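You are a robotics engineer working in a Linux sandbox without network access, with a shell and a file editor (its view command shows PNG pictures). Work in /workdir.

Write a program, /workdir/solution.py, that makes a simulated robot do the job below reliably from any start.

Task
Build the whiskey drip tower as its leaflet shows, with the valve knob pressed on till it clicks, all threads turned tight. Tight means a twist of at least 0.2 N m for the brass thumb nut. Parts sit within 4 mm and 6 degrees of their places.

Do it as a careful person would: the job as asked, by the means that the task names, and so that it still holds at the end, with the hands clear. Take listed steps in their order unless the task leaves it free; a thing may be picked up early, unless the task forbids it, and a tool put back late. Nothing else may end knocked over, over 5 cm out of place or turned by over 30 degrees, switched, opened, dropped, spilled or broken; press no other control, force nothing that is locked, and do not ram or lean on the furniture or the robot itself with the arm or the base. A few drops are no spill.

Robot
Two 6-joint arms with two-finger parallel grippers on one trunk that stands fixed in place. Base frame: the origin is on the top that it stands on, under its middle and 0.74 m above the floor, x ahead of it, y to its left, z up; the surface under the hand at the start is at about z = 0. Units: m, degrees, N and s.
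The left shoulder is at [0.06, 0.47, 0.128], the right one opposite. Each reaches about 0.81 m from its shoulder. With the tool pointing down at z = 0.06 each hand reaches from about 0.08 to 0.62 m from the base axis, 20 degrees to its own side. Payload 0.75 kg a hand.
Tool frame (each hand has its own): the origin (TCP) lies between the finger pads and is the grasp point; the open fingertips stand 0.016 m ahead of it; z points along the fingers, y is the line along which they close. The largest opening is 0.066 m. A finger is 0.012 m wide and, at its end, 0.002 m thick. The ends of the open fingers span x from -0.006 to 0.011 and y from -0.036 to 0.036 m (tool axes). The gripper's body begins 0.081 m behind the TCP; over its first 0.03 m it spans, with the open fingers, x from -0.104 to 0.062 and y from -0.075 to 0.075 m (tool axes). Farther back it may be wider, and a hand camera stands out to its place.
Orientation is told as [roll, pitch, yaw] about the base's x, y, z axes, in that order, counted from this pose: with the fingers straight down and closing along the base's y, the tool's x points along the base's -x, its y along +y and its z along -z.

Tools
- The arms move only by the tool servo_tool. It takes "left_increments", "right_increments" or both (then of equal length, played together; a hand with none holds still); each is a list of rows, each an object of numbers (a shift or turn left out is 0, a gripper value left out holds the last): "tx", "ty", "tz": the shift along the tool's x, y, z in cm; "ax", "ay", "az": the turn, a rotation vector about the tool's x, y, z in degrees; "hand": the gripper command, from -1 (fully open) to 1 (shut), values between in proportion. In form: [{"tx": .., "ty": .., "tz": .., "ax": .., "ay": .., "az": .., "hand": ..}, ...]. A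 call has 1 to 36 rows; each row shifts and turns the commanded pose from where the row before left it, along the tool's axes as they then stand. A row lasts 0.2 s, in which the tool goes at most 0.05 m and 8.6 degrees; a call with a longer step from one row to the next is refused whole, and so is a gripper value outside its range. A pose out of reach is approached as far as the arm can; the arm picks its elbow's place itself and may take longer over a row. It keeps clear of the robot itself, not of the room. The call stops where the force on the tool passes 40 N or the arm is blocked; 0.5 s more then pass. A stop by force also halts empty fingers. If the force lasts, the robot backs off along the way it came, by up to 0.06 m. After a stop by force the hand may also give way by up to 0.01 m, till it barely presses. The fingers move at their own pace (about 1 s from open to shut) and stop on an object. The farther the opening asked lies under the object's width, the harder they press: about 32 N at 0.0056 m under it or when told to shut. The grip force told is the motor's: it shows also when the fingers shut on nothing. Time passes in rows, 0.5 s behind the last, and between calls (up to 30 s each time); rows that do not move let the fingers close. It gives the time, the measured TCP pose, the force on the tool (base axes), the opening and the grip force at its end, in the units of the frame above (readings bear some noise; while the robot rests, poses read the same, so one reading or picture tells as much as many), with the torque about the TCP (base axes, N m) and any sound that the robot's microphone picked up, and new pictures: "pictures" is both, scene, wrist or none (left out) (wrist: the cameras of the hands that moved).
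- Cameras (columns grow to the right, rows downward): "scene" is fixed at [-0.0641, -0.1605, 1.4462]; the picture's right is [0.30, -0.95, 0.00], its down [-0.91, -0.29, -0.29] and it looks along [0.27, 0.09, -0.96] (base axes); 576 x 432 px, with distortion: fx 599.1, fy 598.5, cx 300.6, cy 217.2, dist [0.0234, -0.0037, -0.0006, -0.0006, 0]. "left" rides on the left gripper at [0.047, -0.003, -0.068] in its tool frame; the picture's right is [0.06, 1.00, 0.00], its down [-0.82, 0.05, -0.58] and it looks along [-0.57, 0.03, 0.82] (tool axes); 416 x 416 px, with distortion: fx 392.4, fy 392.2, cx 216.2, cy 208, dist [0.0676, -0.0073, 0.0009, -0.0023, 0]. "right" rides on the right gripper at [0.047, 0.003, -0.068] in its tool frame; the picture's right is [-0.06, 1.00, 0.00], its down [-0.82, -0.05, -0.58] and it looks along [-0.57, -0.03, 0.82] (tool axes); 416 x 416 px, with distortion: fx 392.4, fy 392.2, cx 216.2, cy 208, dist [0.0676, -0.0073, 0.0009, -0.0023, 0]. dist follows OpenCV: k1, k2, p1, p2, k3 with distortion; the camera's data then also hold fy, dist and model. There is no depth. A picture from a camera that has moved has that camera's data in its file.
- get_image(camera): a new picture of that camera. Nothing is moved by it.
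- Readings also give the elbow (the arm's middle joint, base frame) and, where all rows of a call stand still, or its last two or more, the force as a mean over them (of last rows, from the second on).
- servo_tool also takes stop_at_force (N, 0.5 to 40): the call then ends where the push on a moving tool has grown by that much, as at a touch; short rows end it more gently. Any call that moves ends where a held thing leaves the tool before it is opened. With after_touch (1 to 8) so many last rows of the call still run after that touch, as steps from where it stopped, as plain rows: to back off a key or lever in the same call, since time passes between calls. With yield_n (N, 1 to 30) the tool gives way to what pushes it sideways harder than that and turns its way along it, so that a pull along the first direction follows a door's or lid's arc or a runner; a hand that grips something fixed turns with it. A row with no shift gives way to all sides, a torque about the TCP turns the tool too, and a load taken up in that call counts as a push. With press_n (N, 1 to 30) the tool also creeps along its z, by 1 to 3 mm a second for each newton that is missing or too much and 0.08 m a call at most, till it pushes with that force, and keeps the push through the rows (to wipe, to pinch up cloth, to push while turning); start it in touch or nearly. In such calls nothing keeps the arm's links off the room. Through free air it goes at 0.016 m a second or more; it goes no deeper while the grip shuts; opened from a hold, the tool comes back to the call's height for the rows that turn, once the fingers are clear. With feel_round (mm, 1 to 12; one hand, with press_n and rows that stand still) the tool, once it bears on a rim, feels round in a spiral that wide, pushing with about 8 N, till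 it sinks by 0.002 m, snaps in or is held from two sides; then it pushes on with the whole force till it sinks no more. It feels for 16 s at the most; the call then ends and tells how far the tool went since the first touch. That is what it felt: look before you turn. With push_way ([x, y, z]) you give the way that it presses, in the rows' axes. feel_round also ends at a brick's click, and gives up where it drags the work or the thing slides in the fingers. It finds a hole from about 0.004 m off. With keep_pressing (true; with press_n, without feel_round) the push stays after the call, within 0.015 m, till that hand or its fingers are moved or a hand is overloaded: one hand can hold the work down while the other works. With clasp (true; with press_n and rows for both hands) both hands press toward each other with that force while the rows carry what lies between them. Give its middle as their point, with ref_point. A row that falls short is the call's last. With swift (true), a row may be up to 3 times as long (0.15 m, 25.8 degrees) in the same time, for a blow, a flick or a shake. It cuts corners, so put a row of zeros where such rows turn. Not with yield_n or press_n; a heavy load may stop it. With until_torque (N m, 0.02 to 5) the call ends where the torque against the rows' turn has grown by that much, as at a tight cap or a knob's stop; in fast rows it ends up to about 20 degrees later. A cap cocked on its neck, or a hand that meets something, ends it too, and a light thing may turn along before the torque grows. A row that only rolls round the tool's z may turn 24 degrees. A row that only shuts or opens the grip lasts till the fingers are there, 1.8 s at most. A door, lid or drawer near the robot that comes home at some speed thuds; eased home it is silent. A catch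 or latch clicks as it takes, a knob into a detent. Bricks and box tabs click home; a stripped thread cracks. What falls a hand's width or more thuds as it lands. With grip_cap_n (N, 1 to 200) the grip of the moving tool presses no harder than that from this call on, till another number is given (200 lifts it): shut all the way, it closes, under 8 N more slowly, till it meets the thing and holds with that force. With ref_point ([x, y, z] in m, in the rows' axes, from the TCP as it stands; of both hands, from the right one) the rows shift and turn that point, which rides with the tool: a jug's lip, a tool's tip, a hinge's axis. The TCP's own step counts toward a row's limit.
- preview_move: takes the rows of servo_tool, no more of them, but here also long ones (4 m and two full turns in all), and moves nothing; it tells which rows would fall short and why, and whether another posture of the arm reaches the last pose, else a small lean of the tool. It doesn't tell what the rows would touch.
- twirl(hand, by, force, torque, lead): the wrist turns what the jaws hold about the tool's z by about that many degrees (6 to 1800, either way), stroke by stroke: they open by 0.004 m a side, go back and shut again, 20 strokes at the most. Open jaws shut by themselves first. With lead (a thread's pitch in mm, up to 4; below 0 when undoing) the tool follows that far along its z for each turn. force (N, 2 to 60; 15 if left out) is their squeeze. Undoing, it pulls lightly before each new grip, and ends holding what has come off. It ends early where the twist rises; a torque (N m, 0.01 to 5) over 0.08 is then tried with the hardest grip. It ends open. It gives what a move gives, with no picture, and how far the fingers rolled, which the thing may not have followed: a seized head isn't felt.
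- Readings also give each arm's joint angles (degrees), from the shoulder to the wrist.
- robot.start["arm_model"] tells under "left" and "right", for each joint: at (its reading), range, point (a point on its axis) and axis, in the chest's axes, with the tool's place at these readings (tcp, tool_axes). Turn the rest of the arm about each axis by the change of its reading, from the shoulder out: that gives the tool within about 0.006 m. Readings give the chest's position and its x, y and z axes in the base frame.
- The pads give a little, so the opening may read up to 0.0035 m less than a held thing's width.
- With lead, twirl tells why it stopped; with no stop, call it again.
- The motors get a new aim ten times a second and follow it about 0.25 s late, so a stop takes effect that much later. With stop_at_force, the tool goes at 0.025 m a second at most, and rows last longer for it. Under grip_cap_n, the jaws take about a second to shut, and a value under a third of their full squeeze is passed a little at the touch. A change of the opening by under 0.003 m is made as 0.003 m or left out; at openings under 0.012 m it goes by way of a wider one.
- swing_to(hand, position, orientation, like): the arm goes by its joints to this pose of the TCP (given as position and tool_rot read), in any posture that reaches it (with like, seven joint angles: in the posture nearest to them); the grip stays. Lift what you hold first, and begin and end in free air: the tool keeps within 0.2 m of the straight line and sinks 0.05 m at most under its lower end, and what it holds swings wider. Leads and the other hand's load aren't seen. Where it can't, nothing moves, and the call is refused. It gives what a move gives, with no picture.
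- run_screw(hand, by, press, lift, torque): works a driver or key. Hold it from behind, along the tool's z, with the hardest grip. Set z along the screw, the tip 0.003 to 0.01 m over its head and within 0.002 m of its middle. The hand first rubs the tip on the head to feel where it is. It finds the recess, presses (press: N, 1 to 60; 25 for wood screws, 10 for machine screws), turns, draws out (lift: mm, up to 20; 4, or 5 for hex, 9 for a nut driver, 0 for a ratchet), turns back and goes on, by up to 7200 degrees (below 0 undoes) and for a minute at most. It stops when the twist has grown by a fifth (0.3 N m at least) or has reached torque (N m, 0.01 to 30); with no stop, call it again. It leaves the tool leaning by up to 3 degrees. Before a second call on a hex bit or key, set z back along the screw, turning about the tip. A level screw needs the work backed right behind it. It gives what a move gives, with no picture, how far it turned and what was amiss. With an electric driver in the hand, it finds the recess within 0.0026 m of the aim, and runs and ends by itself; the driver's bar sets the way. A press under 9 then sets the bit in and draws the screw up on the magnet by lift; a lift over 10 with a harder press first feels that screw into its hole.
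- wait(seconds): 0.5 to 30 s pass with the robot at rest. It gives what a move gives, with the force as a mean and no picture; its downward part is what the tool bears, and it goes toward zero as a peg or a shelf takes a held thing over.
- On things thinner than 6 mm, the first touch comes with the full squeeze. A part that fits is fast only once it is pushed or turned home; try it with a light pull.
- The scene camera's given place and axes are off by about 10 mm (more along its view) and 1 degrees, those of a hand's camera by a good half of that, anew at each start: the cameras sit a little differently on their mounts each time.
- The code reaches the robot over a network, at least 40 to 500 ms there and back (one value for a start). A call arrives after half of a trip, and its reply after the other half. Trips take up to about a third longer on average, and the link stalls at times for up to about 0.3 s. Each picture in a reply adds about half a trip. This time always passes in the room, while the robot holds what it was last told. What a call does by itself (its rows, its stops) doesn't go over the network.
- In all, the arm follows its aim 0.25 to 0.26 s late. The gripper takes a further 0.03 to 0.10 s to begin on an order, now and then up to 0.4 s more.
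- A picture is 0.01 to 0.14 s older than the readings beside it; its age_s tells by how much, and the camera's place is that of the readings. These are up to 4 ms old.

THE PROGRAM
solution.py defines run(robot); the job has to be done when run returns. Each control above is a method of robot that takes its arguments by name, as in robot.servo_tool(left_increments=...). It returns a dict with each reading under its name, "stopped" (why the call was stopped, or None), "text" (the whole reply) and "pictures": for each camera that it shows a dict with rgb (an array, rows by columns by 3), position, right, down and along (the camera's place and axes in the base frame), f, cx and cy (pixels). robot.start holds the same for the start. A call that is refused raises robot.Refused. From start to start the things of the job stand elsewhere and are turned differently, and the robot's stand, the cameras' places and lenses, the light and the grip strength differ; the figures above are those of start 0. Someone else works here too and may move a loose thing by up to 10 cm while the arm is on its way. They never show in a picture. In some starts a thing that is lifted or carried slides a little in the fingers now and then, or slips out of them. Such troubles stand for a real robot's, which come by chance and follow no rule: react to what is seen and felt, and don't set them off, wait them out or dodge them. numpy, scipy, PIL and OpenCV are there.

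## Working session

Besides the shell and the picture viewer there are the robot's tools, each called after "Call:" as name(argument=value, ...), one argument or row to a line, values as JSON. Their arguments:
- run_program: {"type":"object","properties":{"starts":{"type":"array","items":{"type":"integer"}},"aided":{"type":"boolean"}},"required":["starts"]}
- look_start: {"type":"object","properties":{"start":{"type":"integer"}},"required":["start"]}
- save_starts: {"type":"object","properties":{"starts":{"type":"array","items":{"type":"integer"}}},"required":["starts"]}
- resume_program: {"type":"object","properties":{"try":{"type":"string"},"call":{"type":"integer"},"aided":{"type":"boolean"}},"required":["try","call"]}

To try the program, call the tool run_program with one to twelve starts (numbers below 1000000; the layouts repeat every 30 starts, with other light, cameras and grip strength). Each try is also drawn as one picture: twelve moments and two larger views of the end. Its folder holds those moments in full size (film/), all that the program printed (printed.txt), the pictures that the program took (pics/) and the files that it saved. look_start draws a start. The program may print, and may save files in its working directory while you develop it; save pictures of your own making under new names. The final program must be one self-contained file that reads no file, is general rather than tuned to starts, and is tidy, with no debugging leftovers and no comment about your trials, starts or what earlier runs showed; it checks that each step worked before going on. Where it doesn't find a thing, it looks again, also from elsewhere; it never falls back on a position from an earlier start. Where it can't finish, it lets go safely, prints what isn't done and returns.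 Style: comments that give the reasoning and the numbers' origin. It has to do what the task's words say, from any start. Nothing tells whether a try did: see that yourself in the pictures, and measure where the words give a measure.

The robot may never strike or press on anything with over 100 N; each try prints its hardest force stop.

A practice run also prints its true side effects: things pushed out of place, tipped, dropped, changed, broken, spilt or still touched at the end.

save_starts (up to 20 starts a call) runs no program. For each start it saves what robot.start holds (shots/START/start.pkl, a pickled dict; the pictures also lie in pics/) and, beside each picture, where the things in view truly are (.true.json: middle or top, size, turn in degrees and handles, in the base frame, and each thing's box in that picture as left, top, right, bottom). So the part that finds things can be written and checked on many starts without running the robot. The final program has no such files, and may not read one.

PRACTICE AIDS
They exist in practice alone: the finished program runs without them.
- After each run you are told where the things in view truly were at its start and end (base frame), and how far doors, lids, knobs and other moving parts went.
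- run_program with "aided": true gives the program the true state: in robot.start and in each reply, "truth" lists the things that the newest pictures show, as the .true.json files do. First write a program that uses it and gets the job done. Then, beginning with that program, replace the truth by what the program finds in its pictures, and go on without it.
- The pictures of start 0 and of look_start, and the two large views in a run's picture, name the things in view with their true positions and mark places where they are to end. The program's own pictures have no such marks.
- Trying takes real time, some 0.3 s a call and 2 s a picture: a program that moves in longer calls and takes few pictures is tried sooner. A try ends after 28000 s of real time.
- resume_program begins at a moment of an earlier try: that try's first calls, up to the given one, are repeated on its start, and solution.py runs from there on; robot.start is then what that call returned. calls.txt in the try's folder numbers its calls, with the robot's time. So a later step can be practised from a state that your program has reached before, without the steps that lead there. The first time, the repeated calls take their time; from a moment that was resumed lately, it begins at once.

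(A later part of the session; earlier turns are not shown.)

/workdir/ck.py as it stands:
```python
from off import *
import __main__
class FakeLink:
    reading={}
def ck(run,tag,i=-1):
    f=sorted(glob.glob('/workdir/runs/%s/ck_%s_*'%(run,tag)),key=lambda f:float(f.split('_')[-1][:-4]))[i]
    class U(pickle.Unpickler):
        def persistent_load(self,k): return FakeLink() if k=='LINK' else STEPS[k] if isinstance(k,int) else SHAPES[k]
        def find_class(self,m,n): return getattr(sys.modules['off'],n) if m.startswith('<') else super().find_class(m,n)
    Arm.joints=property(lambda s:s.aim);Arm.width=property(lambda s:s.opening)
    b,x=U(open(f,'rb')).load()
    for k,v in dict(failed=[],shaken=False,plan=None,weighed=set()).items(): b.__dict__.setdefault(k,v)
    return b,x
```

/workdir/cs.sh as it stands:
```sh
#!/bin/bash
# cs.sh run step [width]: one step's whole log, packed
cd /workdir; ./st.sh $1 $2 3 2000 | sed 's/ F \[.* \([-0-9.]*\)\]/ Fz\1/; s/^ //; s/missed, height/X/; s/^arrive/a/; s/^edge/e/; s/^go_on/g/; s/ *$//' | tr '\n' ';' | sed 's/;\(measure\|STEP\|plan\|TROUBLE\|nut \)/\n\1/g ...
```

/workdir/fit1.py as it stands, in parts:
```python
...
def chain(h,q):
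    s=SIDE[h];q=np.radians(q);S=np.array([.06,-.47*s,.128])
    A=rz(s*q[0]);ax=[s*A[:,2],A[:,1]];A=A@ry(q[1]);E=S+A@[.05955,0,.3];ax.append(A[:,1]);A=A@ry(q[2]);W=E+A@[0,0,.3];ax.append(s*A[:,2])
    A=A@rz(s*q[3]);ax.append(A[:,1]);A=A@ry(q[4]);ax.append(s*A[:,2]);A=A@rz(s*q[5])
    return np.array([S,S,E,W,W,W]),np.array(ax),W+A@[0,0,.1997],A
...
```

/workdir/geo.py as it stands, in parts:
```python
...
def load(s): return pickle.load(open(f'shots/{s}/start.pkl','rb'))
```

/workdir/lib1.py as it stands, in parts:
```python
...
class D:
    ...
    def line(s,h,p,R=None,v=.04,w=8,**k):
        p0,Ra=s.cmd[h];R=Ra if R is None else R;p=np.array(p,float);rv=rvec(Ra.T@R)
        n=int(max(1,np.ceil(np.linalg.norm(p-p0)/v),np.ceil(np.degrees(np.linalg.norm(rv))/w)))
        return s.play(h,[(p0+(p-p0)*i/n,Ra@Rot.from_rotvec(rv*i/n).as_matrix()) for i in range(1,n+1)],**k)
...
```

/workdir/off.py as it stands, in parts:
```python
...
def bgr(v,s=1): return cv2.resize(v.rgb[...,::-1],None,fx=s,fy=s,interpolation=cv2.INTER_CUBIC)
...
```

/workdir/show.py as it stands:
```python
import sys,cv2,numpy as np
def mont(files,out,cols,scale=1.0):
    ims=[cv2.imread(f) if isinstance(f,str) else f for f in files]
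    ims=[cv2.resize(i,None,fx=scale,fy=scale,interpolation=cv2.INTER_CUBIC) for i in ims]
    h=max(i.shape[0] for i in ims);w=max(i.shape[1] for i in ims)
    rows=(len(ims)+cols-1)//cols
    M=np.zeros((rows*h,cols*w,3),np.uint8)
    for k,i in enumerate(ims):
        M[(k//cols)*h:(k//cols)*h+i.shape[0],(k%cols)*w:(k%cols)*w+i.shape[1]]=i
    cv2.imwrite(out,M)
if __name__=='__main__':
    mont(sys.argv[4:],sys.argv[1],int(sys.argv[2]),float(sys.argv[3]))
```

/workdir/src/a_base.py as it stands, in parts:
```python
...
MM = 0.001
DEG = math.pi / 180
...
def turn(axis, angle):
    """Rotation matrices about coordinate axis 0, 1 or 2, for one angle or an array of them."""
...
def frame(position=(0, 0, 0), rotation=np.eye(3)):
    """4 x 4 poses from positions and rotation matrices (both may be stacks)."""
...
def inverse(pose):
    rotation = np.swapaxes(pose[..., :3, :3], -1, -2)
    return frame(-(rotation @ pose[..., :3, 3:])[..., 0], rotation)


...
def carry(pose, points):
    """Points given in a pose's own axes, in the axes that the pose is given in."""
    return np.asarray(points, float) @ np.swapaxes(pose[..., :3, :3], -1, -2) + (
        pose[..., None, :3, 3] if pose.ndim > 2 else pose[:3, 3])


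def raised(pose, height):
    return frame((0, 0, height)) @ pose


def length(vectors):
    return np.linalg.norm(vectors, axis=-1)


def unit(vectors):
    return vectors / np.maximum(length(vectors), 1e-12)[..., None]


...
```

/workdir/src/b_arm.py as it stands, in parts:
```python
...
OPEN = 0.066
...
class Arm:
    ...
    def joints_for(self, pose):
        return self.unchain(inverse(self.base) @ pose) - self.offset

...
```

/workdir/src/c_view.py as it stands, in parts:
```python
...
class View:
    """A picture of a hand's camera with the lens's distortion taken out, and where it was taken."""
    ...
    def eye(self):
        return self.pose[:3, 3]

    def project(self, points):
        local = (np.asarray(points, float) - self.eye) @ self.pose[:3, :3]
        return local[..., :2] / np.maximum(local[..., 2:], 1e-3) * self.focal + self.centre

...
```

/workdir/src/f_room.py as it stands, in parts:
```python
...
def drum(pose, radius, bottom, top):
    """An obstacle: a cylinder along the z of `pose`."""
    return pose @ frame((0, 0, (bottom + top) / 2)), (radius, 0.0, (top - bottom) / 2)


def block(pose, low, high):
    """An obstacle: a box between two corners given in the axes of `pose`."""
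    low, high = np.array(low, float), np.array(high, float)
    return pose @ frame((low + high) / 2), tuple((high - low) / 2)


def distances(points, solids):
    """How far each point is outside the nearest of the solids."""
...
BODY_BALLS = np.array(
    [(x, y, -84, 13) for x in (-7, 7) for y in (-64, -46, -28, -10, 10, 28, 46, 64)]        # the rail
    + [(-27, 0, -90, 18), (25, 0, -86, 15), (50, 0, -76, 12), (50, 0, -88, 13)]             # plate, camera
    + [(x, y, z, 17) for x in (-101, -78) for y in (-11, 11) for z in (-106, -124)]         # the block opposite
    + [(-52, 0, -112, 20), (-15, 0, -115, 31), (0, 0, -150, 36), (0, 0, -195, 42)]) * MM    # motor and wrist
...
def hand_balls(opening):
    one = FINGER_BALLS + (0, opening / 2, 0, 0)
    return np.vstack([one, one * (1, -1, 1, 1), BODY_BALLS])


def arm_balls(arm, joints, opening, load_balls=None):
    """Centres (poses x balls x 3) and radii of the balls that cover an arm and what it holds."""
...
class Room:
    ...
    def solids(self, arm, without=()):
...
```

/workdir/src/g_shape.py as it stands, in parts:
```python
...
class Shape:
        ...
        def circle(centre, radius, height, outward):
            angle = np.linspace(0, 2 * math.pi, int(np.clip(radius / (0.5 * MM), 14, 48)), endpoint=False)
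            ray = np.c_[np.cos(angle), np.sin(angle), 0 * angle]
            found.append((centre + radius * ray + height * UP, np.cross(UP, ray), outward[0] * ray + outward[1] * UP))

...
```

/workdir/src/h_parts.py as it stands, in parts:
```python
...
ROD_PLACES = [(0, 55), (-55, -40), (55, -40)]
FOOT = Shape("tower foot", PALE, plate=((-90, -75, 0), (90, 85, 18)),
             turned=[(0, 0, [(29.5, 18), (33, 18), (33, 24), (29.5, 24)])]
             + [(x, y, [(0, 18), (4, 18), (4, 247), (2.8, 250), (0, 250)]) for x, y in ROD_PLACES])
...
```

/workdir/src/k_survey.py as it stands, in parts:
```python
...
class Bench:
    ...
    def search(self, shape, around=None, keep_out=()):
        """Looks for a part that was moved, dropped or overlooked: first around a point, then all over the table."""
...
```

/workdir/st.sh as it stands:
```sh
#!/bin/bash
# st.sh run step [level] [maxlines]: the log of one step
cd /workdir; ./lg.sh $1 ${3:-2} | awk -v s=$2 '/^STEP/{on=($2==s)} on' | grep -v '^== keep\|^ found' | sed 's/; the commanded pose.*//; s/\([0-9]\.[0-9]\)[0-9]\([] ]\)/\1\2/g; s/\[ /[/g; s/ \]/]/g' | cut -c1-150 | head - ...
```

```bash
cd /workdir; cat > t36.py <<'E'
from ck import *
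import re
b,_=ck('041_start112','trouble',-1)
arm=b.arms[1];arm.offset=np.zeros(6);arm.base=np.eye(4)
o=pickle.load(open('runs/042_start0/prev.pkl','rb'))
free=[];edge=[];why=collections.Counter()
for k,p,t in o:
    m=re.search(r'\(row (\d+): ([^;]*); short by ([\d.]+)',t)
    if not m: free+=list(p[10:]);continue
    r=int(m[1]);why[k,m[2]]+=1;free+=list(p[10:r])
    if 'body' in m[2]:
        st=length(arm.chain(p[r])[2][:3,3]-arm.chain(p[r-1])[2][:3,3])
        edge.append((k,p[r]+(p[r-1]-p[r])*min(1,float(m[3])/st)))
free=np.array(free);K=np.array([e[0] for e in edge]);edge=np.array([e[1] for e in edge])
if __name__=='__main__':
    print(why)
    im=np.full((900,1200,3),255,np.uint8)
    for J,col,rr in((free,(200,200,200),1),(edge,(0,0,255),2)):
        P=arm.chain(J)[2][:,:3,3]
        for p in P:
            cv2.circle(im,(int(length(p[:2]-arm.shoulder[:2])*1500),int(450-p[2]*1400)),rr,col,-1) if length(p[:2]-arm.shoulder[:2])<.25 else 0
            cv2.circle(im,(int(length(p[:2])*1500),int(899-p[2]*1400)),rr,col,-1) if length(p[:2])<.25 else 0
            if p[2]<0.08: cv2.circle(im,(int(600+p[0]*1300),int(200-p[1]*1300)),rr,col,-1)
    for x in range(0,251,50): cv2.line(im,(int(x*1.5),0),(int(x*1.5),900),(0,160,0))
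    for z in range(0,301,50):
        for y0 in(450,899): cv2.line(im,(0,int(y0-z*1.4)),(375,int(y0-z*1.4)),(0,160,0))
    for p in((0,0),arm.shoulder): cv2.circle(im,(int(600+p[0]*1300),int(200-p[1]*1300)),130,(0,160,0))
    cv2.imwrite('v/a.png',im)
E
python3 t36.py
```

```text
Counter({(1, "the arm would meet the robot's body"): 73, (2, "the arm would meet the robot's body"): 69, (0, "the arm would meet the robot's body"): 63, (5, "the arm would meet the robot's body"): 50, (4, "the arm would meet the robot's body"): 30, (6, "the arm would meet the robot's body"): 9, (3, "the arm would meet the robot's body"): 4})
```

View /workdir/v/a.png

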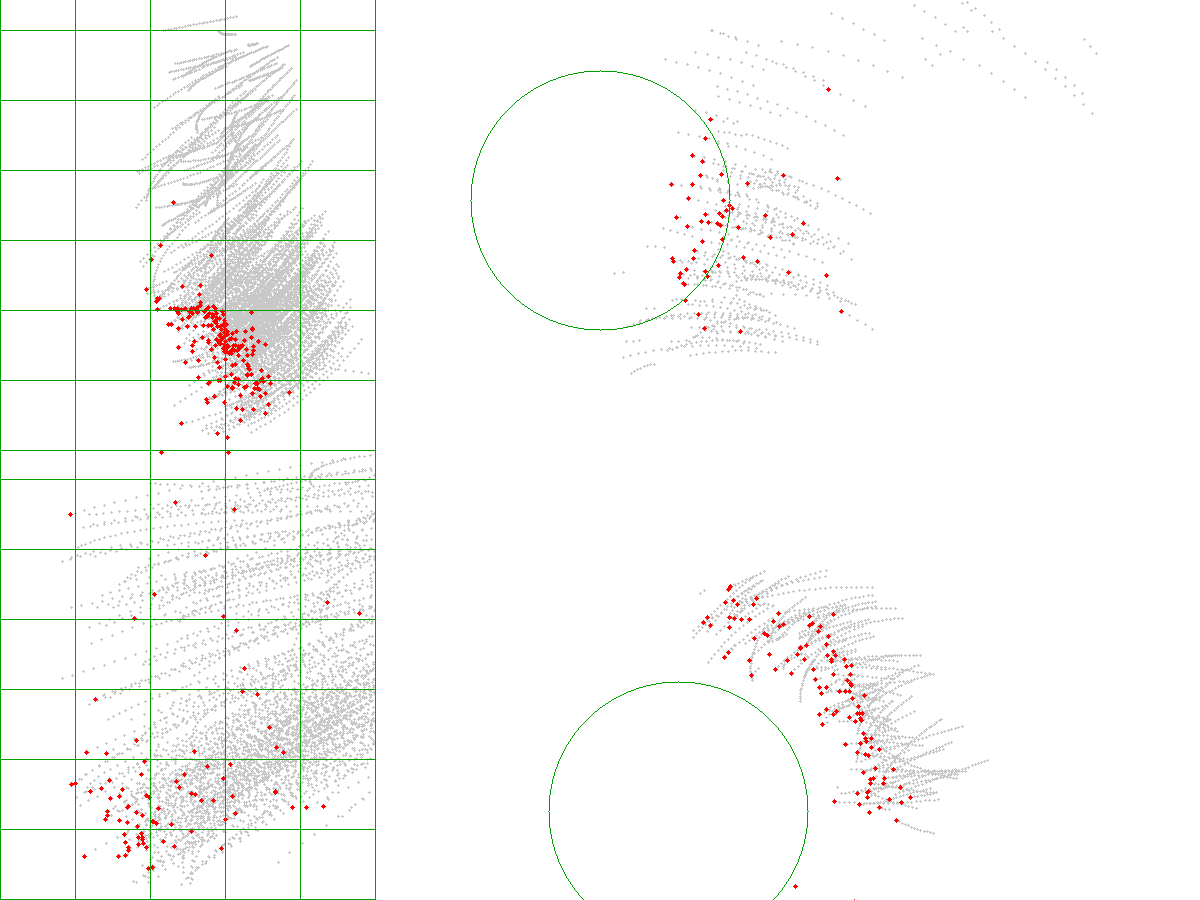

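```bash
cd /workdir; cat > t37.py <<'E'
from t36 import *
TF=arm.chain(free)[2];TE=arm.chain(edge)[2]
def run(centre,selE,x0,model):
    f=TF[length(TF[:,:2,3]-centre)<0.3];e=TE[selE]
    f=f[model(x0,f)<0.05]
    r=optimize.least_squares(lambda x:np.r_[model(x,e),np.minimum(model(x,f),0),0.01*(x-x0)]/0.003,x0,loss='soft_l1')
    print(np.round(r.x*1000));print('edge',np.percentile(model(r.x,e),[0,5,25,50,75,95,100])/MM,'free',np.percentile(model(r.x,f),[0,.5,2])/MM);return r.x
def pts(T,P): return carry(T,P)
def m1(x,T):
    box=[block(frame(arm.shoulder*(1,1,0),turn(2,x[0])),(-0.1,-x[2],-1),(x[1],x[2],x[3]))]
    P=np.array([(0,0,x[4]),(0,x[10],x[4]),(0,-x[10],x[4]),(x[6],0,x[7]),(x[6],x[9],x[7]),(x[6],-x[9],x[7]),(x[11],0,x[12])])
    d=dist(pts(T,P),box)-[x[5],x[5],x[5],x[8],x[8],x[8],x[13]]
    return d.min(1)
def dist(p,boxes):
    o=[]
    for pose,h in boxes:
        q=abs(carry(inverse(pose),p.reshape(-1,3)))-h
        o.append((length(np.maximum(q,0))+np.minimum(q.max(1),0)).reshape(p.shape[:-1]))
    return np.min(o,0)
for yaw in(0,0.3,0.8):
  run(arm.shoulder[:2],K<4,np.array([yaw,0.1,0.1,0.07,0,0.03,0,-0.08,0.05,0.03,0.02,-0.06,-0.11,0.04]),m1)
def m2(x,T):
    box=[block(np.eye(4),(-x[0],-x[0],-1),(x[0],x[0],1)),block(np.eye(4),(-x[1],-x[2],-1),(x[1],x[2],x[3]))]
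    P=np.array([(0,0,x[4]),(0,x[10],x[4]),(0,-x[10],x[4]),(x[6],0,x[7]),(x[6],x[9],x[7]),(x[6],-x[9],x[7]),(x[11],0,x[12]),(0,0,-.2)])
    d=dist(pts(T,P),box)-[x[5],x[5],x[5],x[8],x[8],x[8],x[13],x[14]]
    return d.min(1)
run(np.zeros(2),K>3,np.array([0.02,0.05,0.05,0.03,0,0.03,0,-0.08,0.05,0.03,0.02,-0.06,-0.11,0.04,0.04]),m2)
for sel,sol in((K<4,b.room.fixed[-2:]),(K>3,[drum(np.eye(4), 0.055, 0, 0.03), drum(np.eye(4), 0.035, 0, 2)])):
    c,r=arm_balls(arm,edge[sel],OPEN);g=(distances(c,sol)-r)
    print(np.percentile(g.min(1),[0,5,25,50,75,95,100])/MM)
E
python3 t37.py
```

```text
[121. 149. 116. 130.  -2. -31. -15. -73. -23.  45.  31. -61. -62. -23.]
edge [-14.46  -4.39   0.68   4.15  11.83  31.72  75.62] free [-27.3   -8.31  -2.02]
[ 481.  126.   78.  104.    9.  -12.    6.  -28.   -4.   37.   27. -218.  -96.   13.]
edge [-9.31 -3.47  0.63  5.2  10.36 30.96 76.75] free [-24.58  -9.56  -2.55]
[ 794.  127.   96.  112.    1.  -15.   -7.   21.  -54.   90.   23. -392. -212.   66.]
edge [-10.01  -5.53   0.71   7.03  14.59  35.68  77.82] free [-22.77  -8.06  -2.52]
[  78.  128.  109.  150.  -35.  -53.  -18. -152.  -66.   55.   30. -105. -127.  -67.  -63.]
edge [-13.11  -8.03  -0.62   4.65  13.38  38.08  83.04] free [-14.14  -6.81  -1.04]
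[-38.53 -21.01  -1.44  15.03  25.78  36.27  44.56]
[-69.78 -58.95 -42.46 -24.04  -9.18   2.8   12.07]
```

```bash
cd /workdir; cat > t37.py <<'E'
from t36 import *
n=len(hand_balls(OPEN))
f=free[length(arm.chain(free)[2][:,:2,3]-arm.shoulder[:2])<0.22];e=edge[K<4]
cf,r=arm_balls(arm,f,OPEN);ce,_=arm_balls(arm,e,OPEN);cf,ce,r=cf[:,:n],ce[:,:n],r[:n]
im=np.full((800,1200,3),255,np.uint8)
for i,z in enumerate((0.015,0.03,0.045,0.06,0.075,0.09)):
    ox,oy=(i%3)*400+60,(i//3)*400+340
    for c,col in((cf,(200,200,200)),(ce,(0,0,255))):
        h=r**2-(c[...,2]-z)**2
        for p,q in zip(c[h>0]-arm.shoulder,np.sqrt(h[h>0])):
            if max(p[:2])<.21 and min(p[:2])>-.03: cv2.circle(im,(int(ox+p[0]*1500),int(oy-p[1]*1500)),int(q*1500),col,-1 if c is cf else 1)
    for q in(0.1,0.125,0.15): cv2.ellipse(im,(ox,oy),(int(q*1500),)*2,0,-100,10,(0,160,0))
cv2.imwrite('v/a.png',im)
E
python3 t37.py
```

```text
(no output)
```

View /workdir/v/a.png

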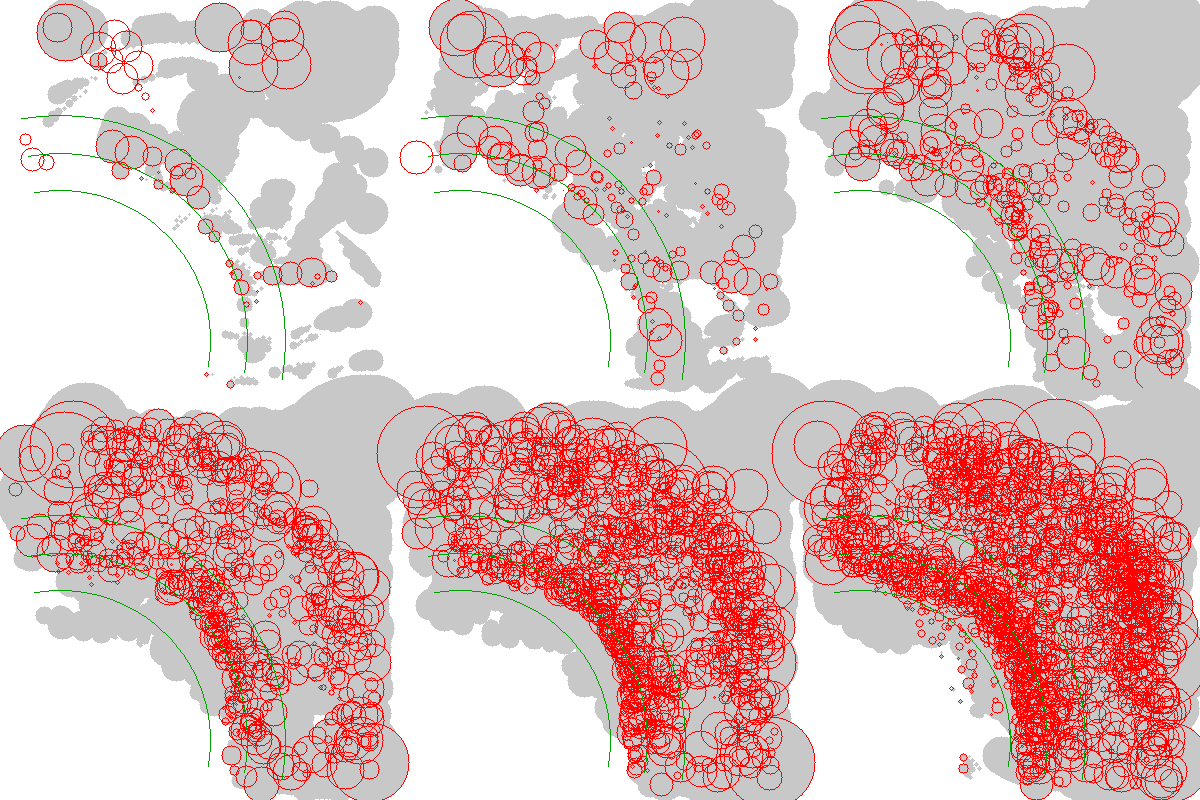

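```bash
cd /workdir; grep -n TROUBLE runs/041_start111/log.txt; for s in 1 2 3; do ./cs.sh 041_start111 $s 260 | head -24 | grep -v '^plan'; done | head -50
```

```text
284:  TROUBLE the foot does not show
STEP 1 short copper spacer t=296;travel right 2 0.006
measure: load-entry [-0.1 0.2 12.2] tilt [-0.2 0.3] seat moved [0.4 0.3 -0.1] scores 0.8 0.7 [-24, 80, 160] #9;a [-0.8 1.1 0.5];a [-0.1 -1. -0.2];a [-1.0 -0.1 -0.0];a [-0.1 0.5 0.5];g [-0.3 0.2 0.0] Fz2.1;e [-0.3 0.4 0.8] Fz2.8;e [0.4 0.4 -0.6] Fz2.2;e [0.7 0.

STEP 2 short copper spacer t=402
measure: load-entry [-1.0 -0.2 12.4] tilt [-0.1 0.4] seat moved [0.2 -0.3 -0.0] scores 0.8 0.7 [-47, 79, 160] #14;a [-0.8 0.0 0.3];a [0.1 -0.6 -0.2];g [-0.9 -0.6 0.3] Fz2.1;e [-0.6 -0.2 -0.2] Fz1.9;e [-0.8 -0.5 -3.7] Fz2.4;e [-0.5 0.2 1.3] Fz2.3;e [-1.1 0.7 -0

STEP 3 short copper spacer t=497
measure: load-entry [0.5 -0.2 12.0] tilt [-0.3 0.2] seat moved [0.2 -0.0 -0.0] scores 0.8 0.7 [-45, 80, 160] #19;a [-0.3 -0.1 -0.1];g [-0.2 -1.0 0.7] Fz2.6;e [-0.2 -0.5 -0.4] Fz2.3;e [0.0 -0.0 0.5] Fz2.1;g [0.3 0.1 1.0] Fz1.4;g [0.4 0.3 1.6] Fz2.1;g [0.2 0.5 0
e [-0.5 -0.1 1.0] Fz1.7;e [-0.3 -0.4 0.5] Fz2.;e [-0.6 -0.1 -1.6] Fz1.7;e [-0.5 -0.2 0.4] Fz2.4;g [-0.9 0.5 -5.9] Fz13.;rub [-0.8 0.0 -6.3] Fz4.4;gate 117.4 X 116.8
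e [-0.0 -0.1 -0.7] Fz2.8;g [-0.1 0.5 -5.8] Fz12.2;rub [-0.8 0.6 -6.3] Fz5.7;gate 117.4 X 116.8
e [-2.2 -0.2 0.7] Fz2.3;e [-1.5 -0.6 -0.0] Fz2.3;e [-1.7 -0.5 1.5] Fz2.4;e [-1.7 -0.6 1.6] Fz3.;g [-2.1 0.4 -5.9] Fz12.4;rub [-2.3 0.2 -6.6] Fz2.6;gate 117.4 X 117.1
e [-1.1 -0.2 0.9] Fz2.4;e [-1.1 -0.8 0.4] Fz3.1;e [-0.5 -0.4 -0.2] Fz3.3;e [-1.2 -0.5 -2.1] Fz2.8;g [-1.6 0.8 -6.1] Fz13.6;rub [-1.6 -0.0 -6.4] Fz4.2;gate 117.4 X 116.9
e [-0.1 -1.6 -0.8] Fz4.6;e [0. -1.4 -1.1] Fz5.2;e [0.1 -0.4 -0.2] Fz4.8;g [-0.3 -0.7 -5.5] Fz15.6;rub [-0.7 -0.8 -6.0] Fz5.4;gate 117.4 X 116.4
e [-1.2 -1.5 0.1] Fz4.4;e [-1.4 -1.1 1.9] Fz5.;e [-1.0 -0.6 0.4] Fz4.8;e [-1.2 -1.0 0.9] Fz4.;g [-2.0 -0.4 -5.9] Fz14.3;rub [-2.2 -0.6 -6.0] Fz7.4;gate 117.4 X 116.5
e [0.1 0.6 0.6] Fz4.2;e [-0.3 0.4 -0.9] Fz3.5;e [-0.1 0.5 0.1] Fz2.6;e [0.1 0.7 3.0] Fz2.3;g [-0.2 1.1 -5.6] Fz10.6;rub [-0.3 1.3 -6.1] Fz2.8;gate 117.4 X 116.6
in hand [-0.5 0.0 0.6] [0.3 -0.1 0.3] score 0.7 0.7 0 #22;a [2.6 2.2 4.3];a [-0.0 -1.7 0.3];a [0.0 -0.5 -0.1]
measure: load-entry [-1.4 -0.2 12.4] tilt [0.1 0.0] seat moved [1.1 0.3 -0.4] scores 0.8 0.7 [-47, 80, 160] #23;a [-0.1 0.6 -0.7];g [-0.1 0. -1.6] Fz2.;e [-0.6 0.1 -2.5] Fz2.1;e [-1.0 -0.5 1.3] Fz2.2;e [0.3 -0.2 1.5] Fz2.8;e [-0.0 -0.0 0.6] Fz2.5;g [-0.3 0.4 -
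```

```bash
cd /workdir; ./cs.sh 041_start111 3 2000 | grep -o 'plan[^;]*\|in hand[^;]*'; ./cs.sh 041_start111 3 2000 | tail -2 | cut -c250-900; cat off.py | head -30; cat > t34.py <<'E'
from ck import *
b,_=ck('041_start111','done2',0)
for n in (20,21,23):
    V,G=pickle.load(open('runs/041_start111/dbg/%03d.pkl'%n,'rb'))
    v=V[0];arm=b.arms[v['name']=='right'];T=v['tool'];load=G[0][1]
    T=raised(T,0.135-load[2,3]);j=arm.joints_for(T)
    print(n,v['name'],load[:3,3]/MM,j/DEG)
    for x,y in ROD_PLACES: print('  tip in tool',carry(inverse(T)@b.foot.pose,(x*MM,y*MM,.25))/MM)
    c,r=arm_balls(arm,j[None],0.016);g=(distances(c,FOOT.solids(b.foot.pose))-r)[0];print('  gap',g.min()/MM,g.argmin(),len(hand_balls(0)))
E
python3 t34.py
```

```text
plan spacer left lean 50 w 16.0 cost 1.1 fall 0.0 from [278.3 276.0 7.7]
in hand [-0.1 -0.0 0.9] [-0.3 0.0 -0.3] score 0.7 0.7 0 #18
in hand [-0.3 -0.0 -0.8] [0.0 -0.5 0.1] score 0.5 0.5 0 #20
in hand [-0.6 -0.0 -0.3] [0.0 -0.4 0.0] score 0.5 0.5 0 #21
in hand [-0.5 0.0 0.6] [0.3 -0.1 0.3] score 0.7 0.7 0 #22
in hand [-1.2 0.1 -1.0] [-0.1 -0.5 -0.2] score 0.5 0.5 0 #24
in hand [-3.0 0.3 -1.6] [-0.1 -0.1 -0.2] score 0.3 0.5 0 #25
in hand [-1.0 -0.1 -1.1] [0.8 -0.1 1.1] score 0.6 0.6 0 #26
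[-0.3 0.4 -1.5] Fz2.6;g [-0.0 0.2 0.6] Fz2.;g [-0.3 0.2 -0.2] Fz1.6;g [-1. 0.4 0.1] Fz2.;g [-0.7 0.2 -2.9] Fz4.6;g [-0.6 0.2 -3.4] Fz4.9;g [-0.3 0.1 -1.6] Fz2.2;g [-1.5 0.7 -10.0] Fz16.3;g [-4.0 3.3 -27.4] Fz26.4;in hand [-1.2 0.1 -1.0] [-0.1 -0.5 -0.2] score 0.5 0.5 0 #24;e [-2.9 -1.6 0.4] Fz2.1;e [-2.8 -1.1 -0.4] Fz2.8;e [-2.5 -1.4 -2.1] Fz2.2;e [-2.9 -1.1 -1.6] Fz2.5;g [-2.8 -0.2 -3.5] Fz11.8;g [-6.7 3.3 -18.6] Fz20.7;in hand [-3.0 0.3 -1.6] [-0.1 -0.1 -0.2] score 0.3 0.5 0 #25;e [-3.0 -1.2 -0.6] Fz2.6;e [-3.2 -2.0 -0.0] Fz2.2;e [-3.0 -1.9 0.6] Fz2.3;e [-2.9 -1.7 -0.1] Fz1.6;g [-3.2 -0.5 -3.1] Fz6.2;g [-2.7 0.7 -3.2] Fz4.5;g [-2.5 0.4 -1.3]

# offline helpers: rebuild arms and views from a dump
import glob,pickle,time,sys
for _f in sorted(glob.glob('/workdir/src/[a-y]_*.py')): exec(compile(open(_f).read(),_f,'exec'))
from show import mont
np.set_printoptions(precision=2,suppress=True,linewidth=220)
def load_views(run):
    D=pickle.load(open(run+'/views.pkl','rb'));arms={};V=[]
    for d in D:
        if d['name'] not in arms:
            a=Arm.__new__(Arm);a.name=d['name'];a.side=1. if a.name=='right' else -1.;a.shoulder=np.array([.06,-.47*a.side,.128]);a.offset=np.zeros(6);a.base=np.eye(4);a.told_mount=a.mount=d['told'];a.load=None;a.opening=OPEN;arms[a.name]=a
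        v=View.__new__(View);v.__dict__.update(d);v.arm=arms[d['name']];V.append(v)
        if 'cal' in d: v.arm.offset,v.arm.base,v.arm.mount=d['cal']
    return arms,V
def bgr(v,s=1): return cv2.resize(v.rgb[...,::-1],None,fx=s,fy=s,interpolation=cv2.INTER_CUBIC)
def overlay(v,shape,pose,s=3,h=None,col=(0,255,0),im=None):
    p,_,d=shape.edges(carry(inverse(pose),v.eye));uv=v.project(carry(pose,p))
    im=bgr(v,s) if im is None else im
    for (x,y),k,c in zip(uv,d,v.clear_at(uv)):
        if c: cv2.circle(im,(int((x+.5)*s),int((y+.5)*s)),1,col if k else (255,0,255),-1)
    if h is None: return im
    c=(v.project(carry(pose,shape.middle))+.5)*s
    return cv2.getRectSubPix(im,(h,h),tuple(map(float,c)))
def ortho(V,z,p=1.5):
    x,y=np.meshgrid(np.arange(-50,850,p),np.arange(-700,700,p),indexing='ij');P=np.stack([x,y,0*x+z],-1)[::-1,::-1]*MM;acc=0;w=0
    for v in V:
        uv=v.project(P);m=v.clear_at(uv)*unit(v.eye-P)[...,2]**8
        acc=acc+m[...,None]*sample(v.rgb,uv)[...,::-1];w=w+m
    im=(acc/(w[...,None]+1e-9)).astype(np.uint8)
    for yy in range(-600,601,100):
        for xx in range(0,801,100): cv2.circle(im,(int((700-yy)/p),int((850-xx)/p)),2,(255,0,0),-1)
20 left [317.83 -57.83 136.05] [  72.28   17.74   84.03  -42.22   40.13 -121.97]
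  tip in tool [-27.17 -54.98 -94.86]
  tip in tool [-27.32  54.8  -94.75]
  tip in tool [ 30.61  -0.31 -19.21]
  gap 3.6406079567968845 17 64
21 left [316.9  -56.79 135.07] [  72.15   17.84   83.63  -41.3    40.36 -123.06]
  tip in tool [-28.45 -54.69 -94.94]
  tip in tool [-28.28  55.09 -94.61]
  tip in tool [ 29.95  -0.34 -19.54]
  gap 3.6853263415396214 17 64
23 left [315.27 -54.73 261.98] [  72.03   17.81   83.02  -39.49   41.24 -124.57]
  tip in tool [-29.74 -54.31 -93.22]
  tip in tool [-29.99  55.46 -92.82]
  tip in tool [ 29.66   0.22 -18.73]
  gap 3.959012243896723 1 64
```

```bash
cd /workdir; sed -n 268,292p runs/041_start111/log.txt | cut -c1-170
```

```text
      go_on [-2.53  0.44 -1.38] F [4.7 0.7 3.6]
      go_on [-2.52  1.27 -4.02] F [ 5.9 -2.3  4.5]
      go_on [-1.89  1.49 -3.13] F [ 3.6 -2.4  5.2]
      go_on [-1.91  1.74 -3.22] F [ 4.3 -3.6  4.2]
      go_on [-1.78  1.54 -3.5 ] F [ 5.5 -3.   4.2]
      go_on [-1.8   1.63 -1.81] F [ 4.7 -3.3  3.8]
      go_on [-2.14  1.69 -4.81] F [ 6.4 -4.9  5. ]
      press [ 0.   0.  -0.5] F [ 5.2 -6.3  6.4]
   in hand [-1.03 -0.11 -1.19] [ 0.83 -0.18  1.1 ] score 0.62 0.62 0
      [26]
      press [ 0.21 -0.21 -4.99] F [ 5.5 -4.2  5.2]
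   lowered to -0.6
   inspect [ 1.09  1.26 -0.1 ] tilt 0.1 score 0.72
      [27]
== keep done3 764.5 cpu 42 real 1524
STEP 4 walnut tower deck t=764
  TROUBLE the foot does not show
== keep trouble 766.2 cpu 46 real 1532
STEP 4 walnut tower deck t=766
      travel left 3 0.006
   tower [-1.37  1.1   0.  ] yaw -1.00 3059
  plan deck left lean 44 w 44.4 cost 0.8 fall 0.0 from [453.16 367.26  19.8 ] 
   refit [ 0.3   0.02 -0.53] z 19.3 tilt 0.3 score 0.78 0.78
      [28]
   refit [-0.46 -0.09  0.57] z 19.8 tilt 0.3 score 0.82 0.84
```

```bash
cd /workdir; tail -12 off.py; cat > t34.py <<'E'
from off import *
import re
best=[]
for f in sorted(glob.glob('runs/041_start1[01][0-39]/dbg/*_measure.jpg')):
    V,G=pickle.load(open(f[:-12]+'.pkl','rb'))
    T=V[0]['tool']
    for d in V[1:]:
        v=View.__new__(View);v.__dict__.update(d)
        for s in(1,-1):
            p=carry(T,(-0.015,s*0.06,-0.09));uv=v.project(p);way=unit(v.eye-p)@T[:3,:3]
            if (abs(uv-208)<140).all() and length(v.eye-p)<0.25: best.append((way*(1,s,1),f,v,T,V[0]['opening'],s))
ims=[]
for want in ((0,1,0),(-.5,1,-.3),(-.4,1,.5),(-1,0.2,-.5),(.4,1,-.5),(0,.3,1)):
    w,f,v,T,op,s=max(best,key=lambda b:b[0]@unit(np.array(want,float)));print(f,w)
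    im=bgr(v,2);im=(255*(im/255.)**0.5).astype(np.uint8)
    for x,y,z,r in BODY_BALLS:
        if y*s>0.04:
            p=carry(T,(x,y,z));cv2.circle(im,tuple(int(a) for a in 2*v.project(p)),int(2*392*r/length(p-v.eye)),(0,255,0))
    cv2.circle(im,tuple(int(a) for a in 2*v.project(carry(T,(-0.027,s*0.055,-0.094)))),3,(0,0,255),-1)
    ims.append(cv2.getRectSubPix(im,(440,440),tuple(map(float,np.clip(2*v.project(carry(T,(-0.01,s*0.055,-0.09))),220,612)))))
cv2.imwrite('v/a.png',np.vstack([np.hstack(ims[:3]),np.hstack(ims[3:])]))
E
python3 t34.py
```

```text
    for yy in range(-600,601,100):
        for xx in range(0,801,100): cv2.circle(im,(int((700-yy)/p),int((850-xx)/p)),2,(255,0,0),-1)
    return im
def say(*a): LOUD and print(*a)
LOUD=False
def shot(*a): pass
SHAPES={s.name:s for s in list(globals().values()) if isinstance(s,Shape)}
def load_shot(run,n):
    D,G=pickle.load(open(glob.glob('runs/%s*'%run)[-1]+'/dbg/%03d.pkl'%n,'rb'));V=[]
    for d in D:
        a=Arm.__new__(Arm);a.name=d['name'];a.offset,a.base,a.mount=d['cal'];v=View.__new__(View);v.__dict__.update(d);v.arm=a;V.append(v)
    return V,[(SHAPES[n],p) for n,p in G]Traceback (most recent call last):
  File "/workdir/t34.py", line 14, in <module>
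    w,f,v,T,op,s=max(best,key=lambda b:b[0]@unit(np.array(want,float)));print(f,w)
                 ~~~^^^^^^^^^^^^^^^^^^^^^^^^^^^^^^^^^^^^^^^^^^^^^^^^^^^
ValueError: max() iterable argument is empty
```

View /workdir/v/a.png

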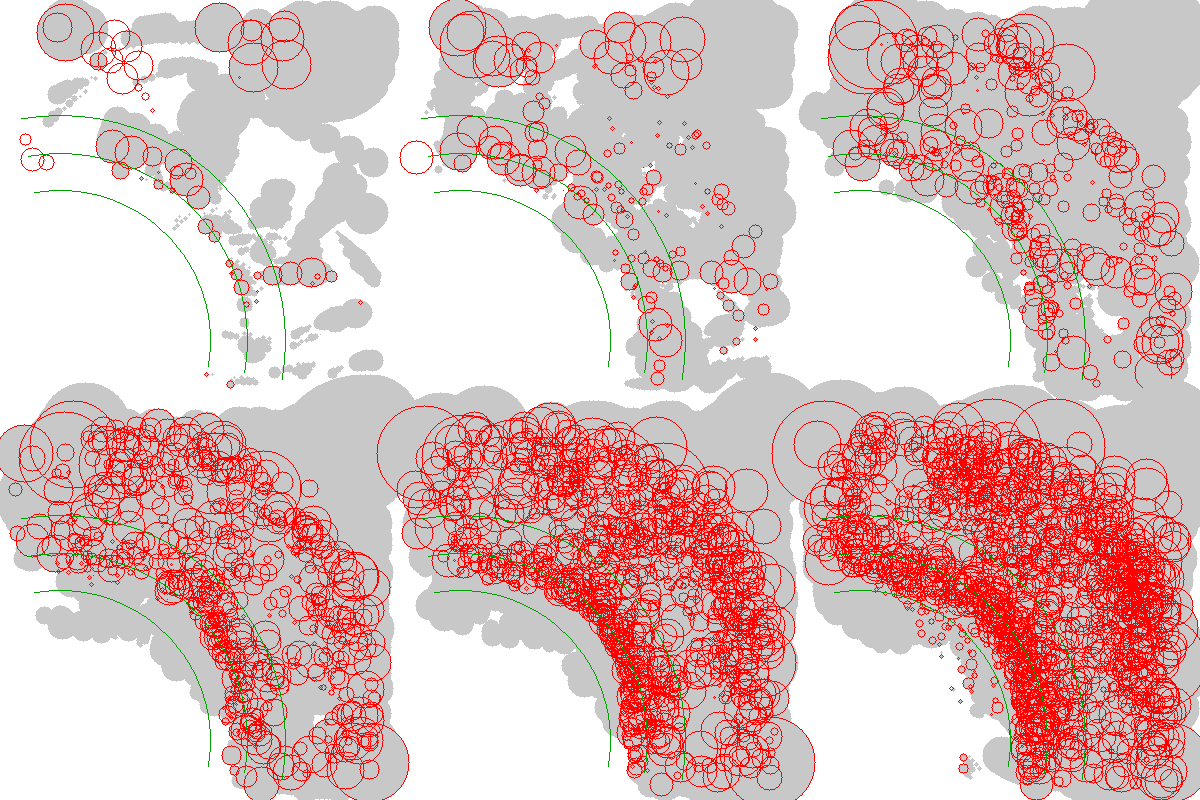

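```bash
cd /workdir; sed -i "s/(abs(uv-208)<140).all() and length(v.eye-p)<0.25/(abs(uv-208)<185).all()/; s#runs/041_start1\[01\]\[0-39\]/dbg/\*_measure.jpg#runs/04[01]*/dbg/*_measure.jpg#" t34.py; python3 t34.py
```

```text
runs/041_start112/dbg/025_measure.jpg [-0.03  0.96  0.28]
runs/041_start104/dbg/026_measure.jpg [-0.53  0.83 -0.14]
runs/040_start64/dbg/024_measure.jpg [-0.09  0.86  0.5 ]
runs/041_start104/dbg/026_measure.jpg [-0.53  0.83 -0.14]
runs/040_start62/dbg/040_measure.jpg [ 0.11  0.93 -0.35]
runs/040_start61/dbg/031_measure.jpg [-0.38  0.35  0.86]
```

View /workdir/v/a.png

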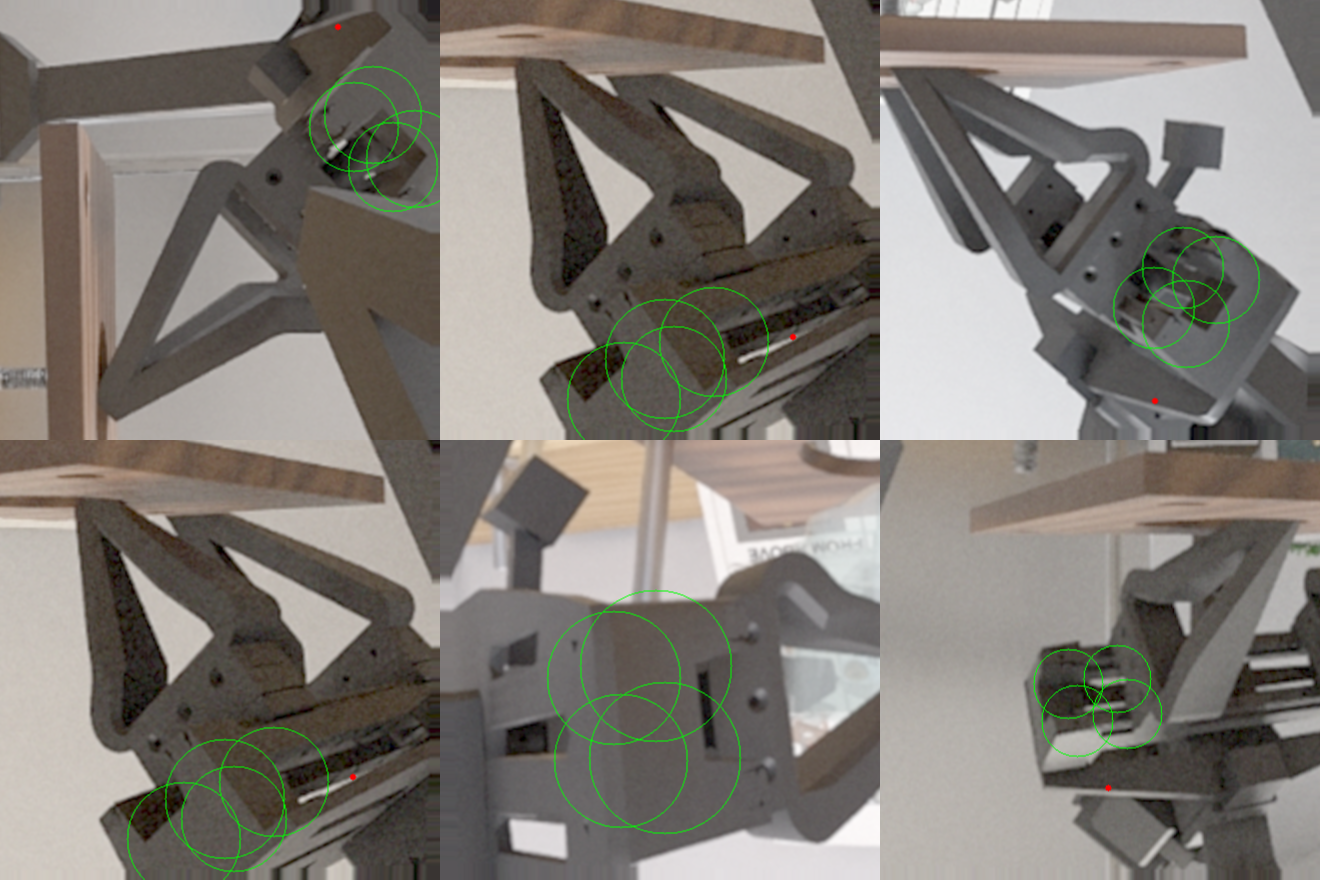

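```bash
cd /workdir; for s in 105 104; do ./cs.sh 041_start$s 8 900 | sed 's/;a \[[^;]*//g; s/;e \[[^;]*//g' | cut -c1-420| head -12; done
```

```text
STEP 8 drip spreader t=1015
plan spreader right lean 31 w 24.0 cost 0.5 fall 0.0 from [531.8 -465.7 1.1];refit [0.7 -0.2 -1.3] z -0.2 tilt 0.2 score 0.7 0.7 #48;refit [-0.6 -0.0 0.7] z 0.5 tilt 0.1 score 0.8 0.8 #49;g [1.8 -0.4 2.4] Fz0.8;gripped 22.4 33.4 [-0.1 0.9 -2.3];in hand [0.6 0.2 0.4] [0.1 0.1 0.0] score 0.7 0.7 0 #50
measure: load-entry [-1.1 -1.4 10.7] tilt [0.2 0.0] seat moved [0.5 1.3 -0.2] scores 0.7 0.6 [-172, -60, -120] #51;g [0.4 0.1 -2.9] Fz2.6;lowered to 4.0;inspect [0.1 -0.6 6.5] tilt 3.1 score 0.5 #52;inspect [0.3 -0.0 1.6] tilt 3.8 score 0.3 #53
TROUBLE the drip spreader is not on its seat
STEP 8 drip spreader t=1094;tower [-0.4 -0.8 0.] yaw 0.1 1548;inspect [0.8 1.4 1.4] tilt 3.8 score 0.4 #54
plan spreader left lean 31 w 24.0 cost 0.7 fall 0.0 from [384.0 10.1 193.3];refit [0.0 -0.7 -1.4] z 192.0 tilt 0.4 score 0.7 0.7 #55;refit [-0.4 0.3 0.2] z 192.2 tilt 0.4 score 0.7 0.8 #56;g [0.3 0.6 -1.7] Fz1.6;gripped 22.8 33.3 [-0.0 -0.4 1.6];in hand [0.1 0.0 0.8] [0.0 0.0 0.0] score 0.7 0.7 0 #57
measure: load-entry [-1.2 -2.2 14.7] tilt [-0.7 -0.4] seat moved [1.3 1.9 -0.2] scores 0.7 0.5 [-171, 60, 140] #58;g [-0.5 -0.3 -0.5] Fz2.;lowered to 1.5;inspect [0.6 0.7 6.6] tilt 0.3 score 0.8 #59;inspect [1.9 2.5 7.6] tilt 1.0 score 0.7 #60
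TROUBLE the drip spreader is not on its seat
STEP 8 drip spreader t=1198;tower [0.3 -0.3 0.] yaw -0.0 1480;inspect [2.1 2.0 5.1] tilt 4.3 score 0.4 #61
plan spreader left lean -24 w 24.0 cost 0.8 fall 0.0 from [385.4 10.3 186.1];refit [0.1 -0.2 -0.2] z 186.0 tilt 0.6 score 0.7 0.7 #62;refit [0.0 -0.2 0.1] z 186.1 tilt 0.5 score 0.7 0.7 #63;g [0.2 0.9 -0.3] Fz2.4;gripped 22.7 32.9 [0.4 -1.4 -1.9];in hand [-0.1 0.1 0.7] [-0.3 -0.0 0.1] score 0.7 0.7 0 #64
measure: load-entry [0.6 2.0 10.9] tilt [0.4 -0.3] seat moved [-0.0 -2.5 0.4] scores 0.7 0.5 [-58, 59, 140] #65;g [-0.0 -0.8 -1.3] Fz0.3;lowered to 2.3;inspect [1.2 2.7 6.4] tilt 3.4 score 0.7 #66;inspect [0.9 0.8 3.5] tilt 0.8 score 0.3 #67
TROUBLE the drip spreader is not on its seat
STEP 8 drip spreader t=1357;tower [-0.1 0.0 0.] yaw 0.0 1749
plan spreader right lean -44 w 24.0 cost 0.5 fall 0.0 from [536.3 -429.8 5.5];refit [0.4 -0.1 -0.2] z 5.3 tilt 12.5 score 0.7 0.7 #47;refit [-0.5 -0.0 1.0] z 6.3 tilt 13.0 score 0.8 0.8 #48;g [0.2 -0.7 -0.1] Fz3.2;gripped 22.2 32.9 [0.9 -0.5 0.3];in hand [-1.3 0.3 1.0] [0.1 -0.1 -0.1] score 0.7 0.7 0 #49
measure: load-entry [-0.9 -0.8 11.9] tilt [0.3 -0.0] seat moved [1.4 -0.1 0.2] scores 0.7 0.7 [64, -60, -140] #50;g [-1.6 -0.3 -2.5] Fz4.4;lowered to 3.5;inspect [-0.2 0.1 -0.0] tilt 0.3 score 0.1 #51;inspect [3.6 3.0 -2.1] tilt 3.5 score 0.3 #52
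TROUBLE the drip spreader is not on its seat
STEP 8 drip spreader t=1450;tower [-0.2 -1.5 0.] yaw -0.1 1972;inspect [0.5 -4.4 0.8] tilt 2.4 score 0.4 #53
plan spreader left lean -44 w 24.0 cost 0.8 fall 0.0 from [390.7 7.9 191.1];refit [0.0 -0.7 -0.6] z 190.4 tilt 7.0 score 0.7 0.7 #54;refit [-0.3 0.3 0.3] z 190.8 tilt 7.0 score 0.8 0.8 #55;g [0.0 0.6 -0.3] Fz1.8;gripped 22.6 33.1 [-0.1 -0.8 -0.0];in hand [-0.0 0.1 0.5] [0.0 -0.4 -0.0] score 0.7 0.7 0 #56
measure: load-entry [-0.2 -0.6 11.9] tilt [0.1 0.0] seat moved [0.2 -0.1 -0.2] scores 0.7 0.6 [-108, 60, -20] #57;g [-0.5 0.2 -2.7] Fz2.2;lowered to 3.7;inspect [3.6 1.1 2.3] tilt 2.4 score 0.3 #58;inspect [3.7 -0.4 1.2] tilt 1.6 score 0.3 #59
TROUBLE the drip spreader is not on its seat
STEP 8 drip spreader t=1576;tower [-0.0 0.2 0.] yaw 0.0 1952;inspect [0.8 -2.0 1.6] tilt 1.7 score 0.3 #60
plan spreader right lean 31 w 24.0 cost 0.7 fall 0.0 from [390.8 8.8 191.3];refit [-0.1 0.4 -0.2] z 191.1 tilt 0.6 score 0.7 0.7 #61;refit [-0.6 -0.3 0.1] z 191.3 tilt 1.1 score 0.7 0.7 #62;g [0.6 0.2 0.6] Fz0.8;gripped 22.2 32.7 [-0.0 -0.4 -1.3];in hand [-0.5 0.2 0.5] [-0.1 -0.0 -0.0] score 0.7 0.7 0 #63
measure: load-entry [-0.2 -0.5 11.4] tilt [0.4 -0.1] seat moved [-0.7 0.9 -0.8] scores 0.7 0.5 [180, -60, -140] #64;g [-0.8 0.9 -3.5] Fz2.1;lowered to 4.5;inspect [2.6 0.5 4.5] tilt 3.7 score 0.4 #65;inspect [2.4 0.8 2.7] tilt 3.5 score 0.3 #66
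TROUBLE the drip spreader is not on its seat
```

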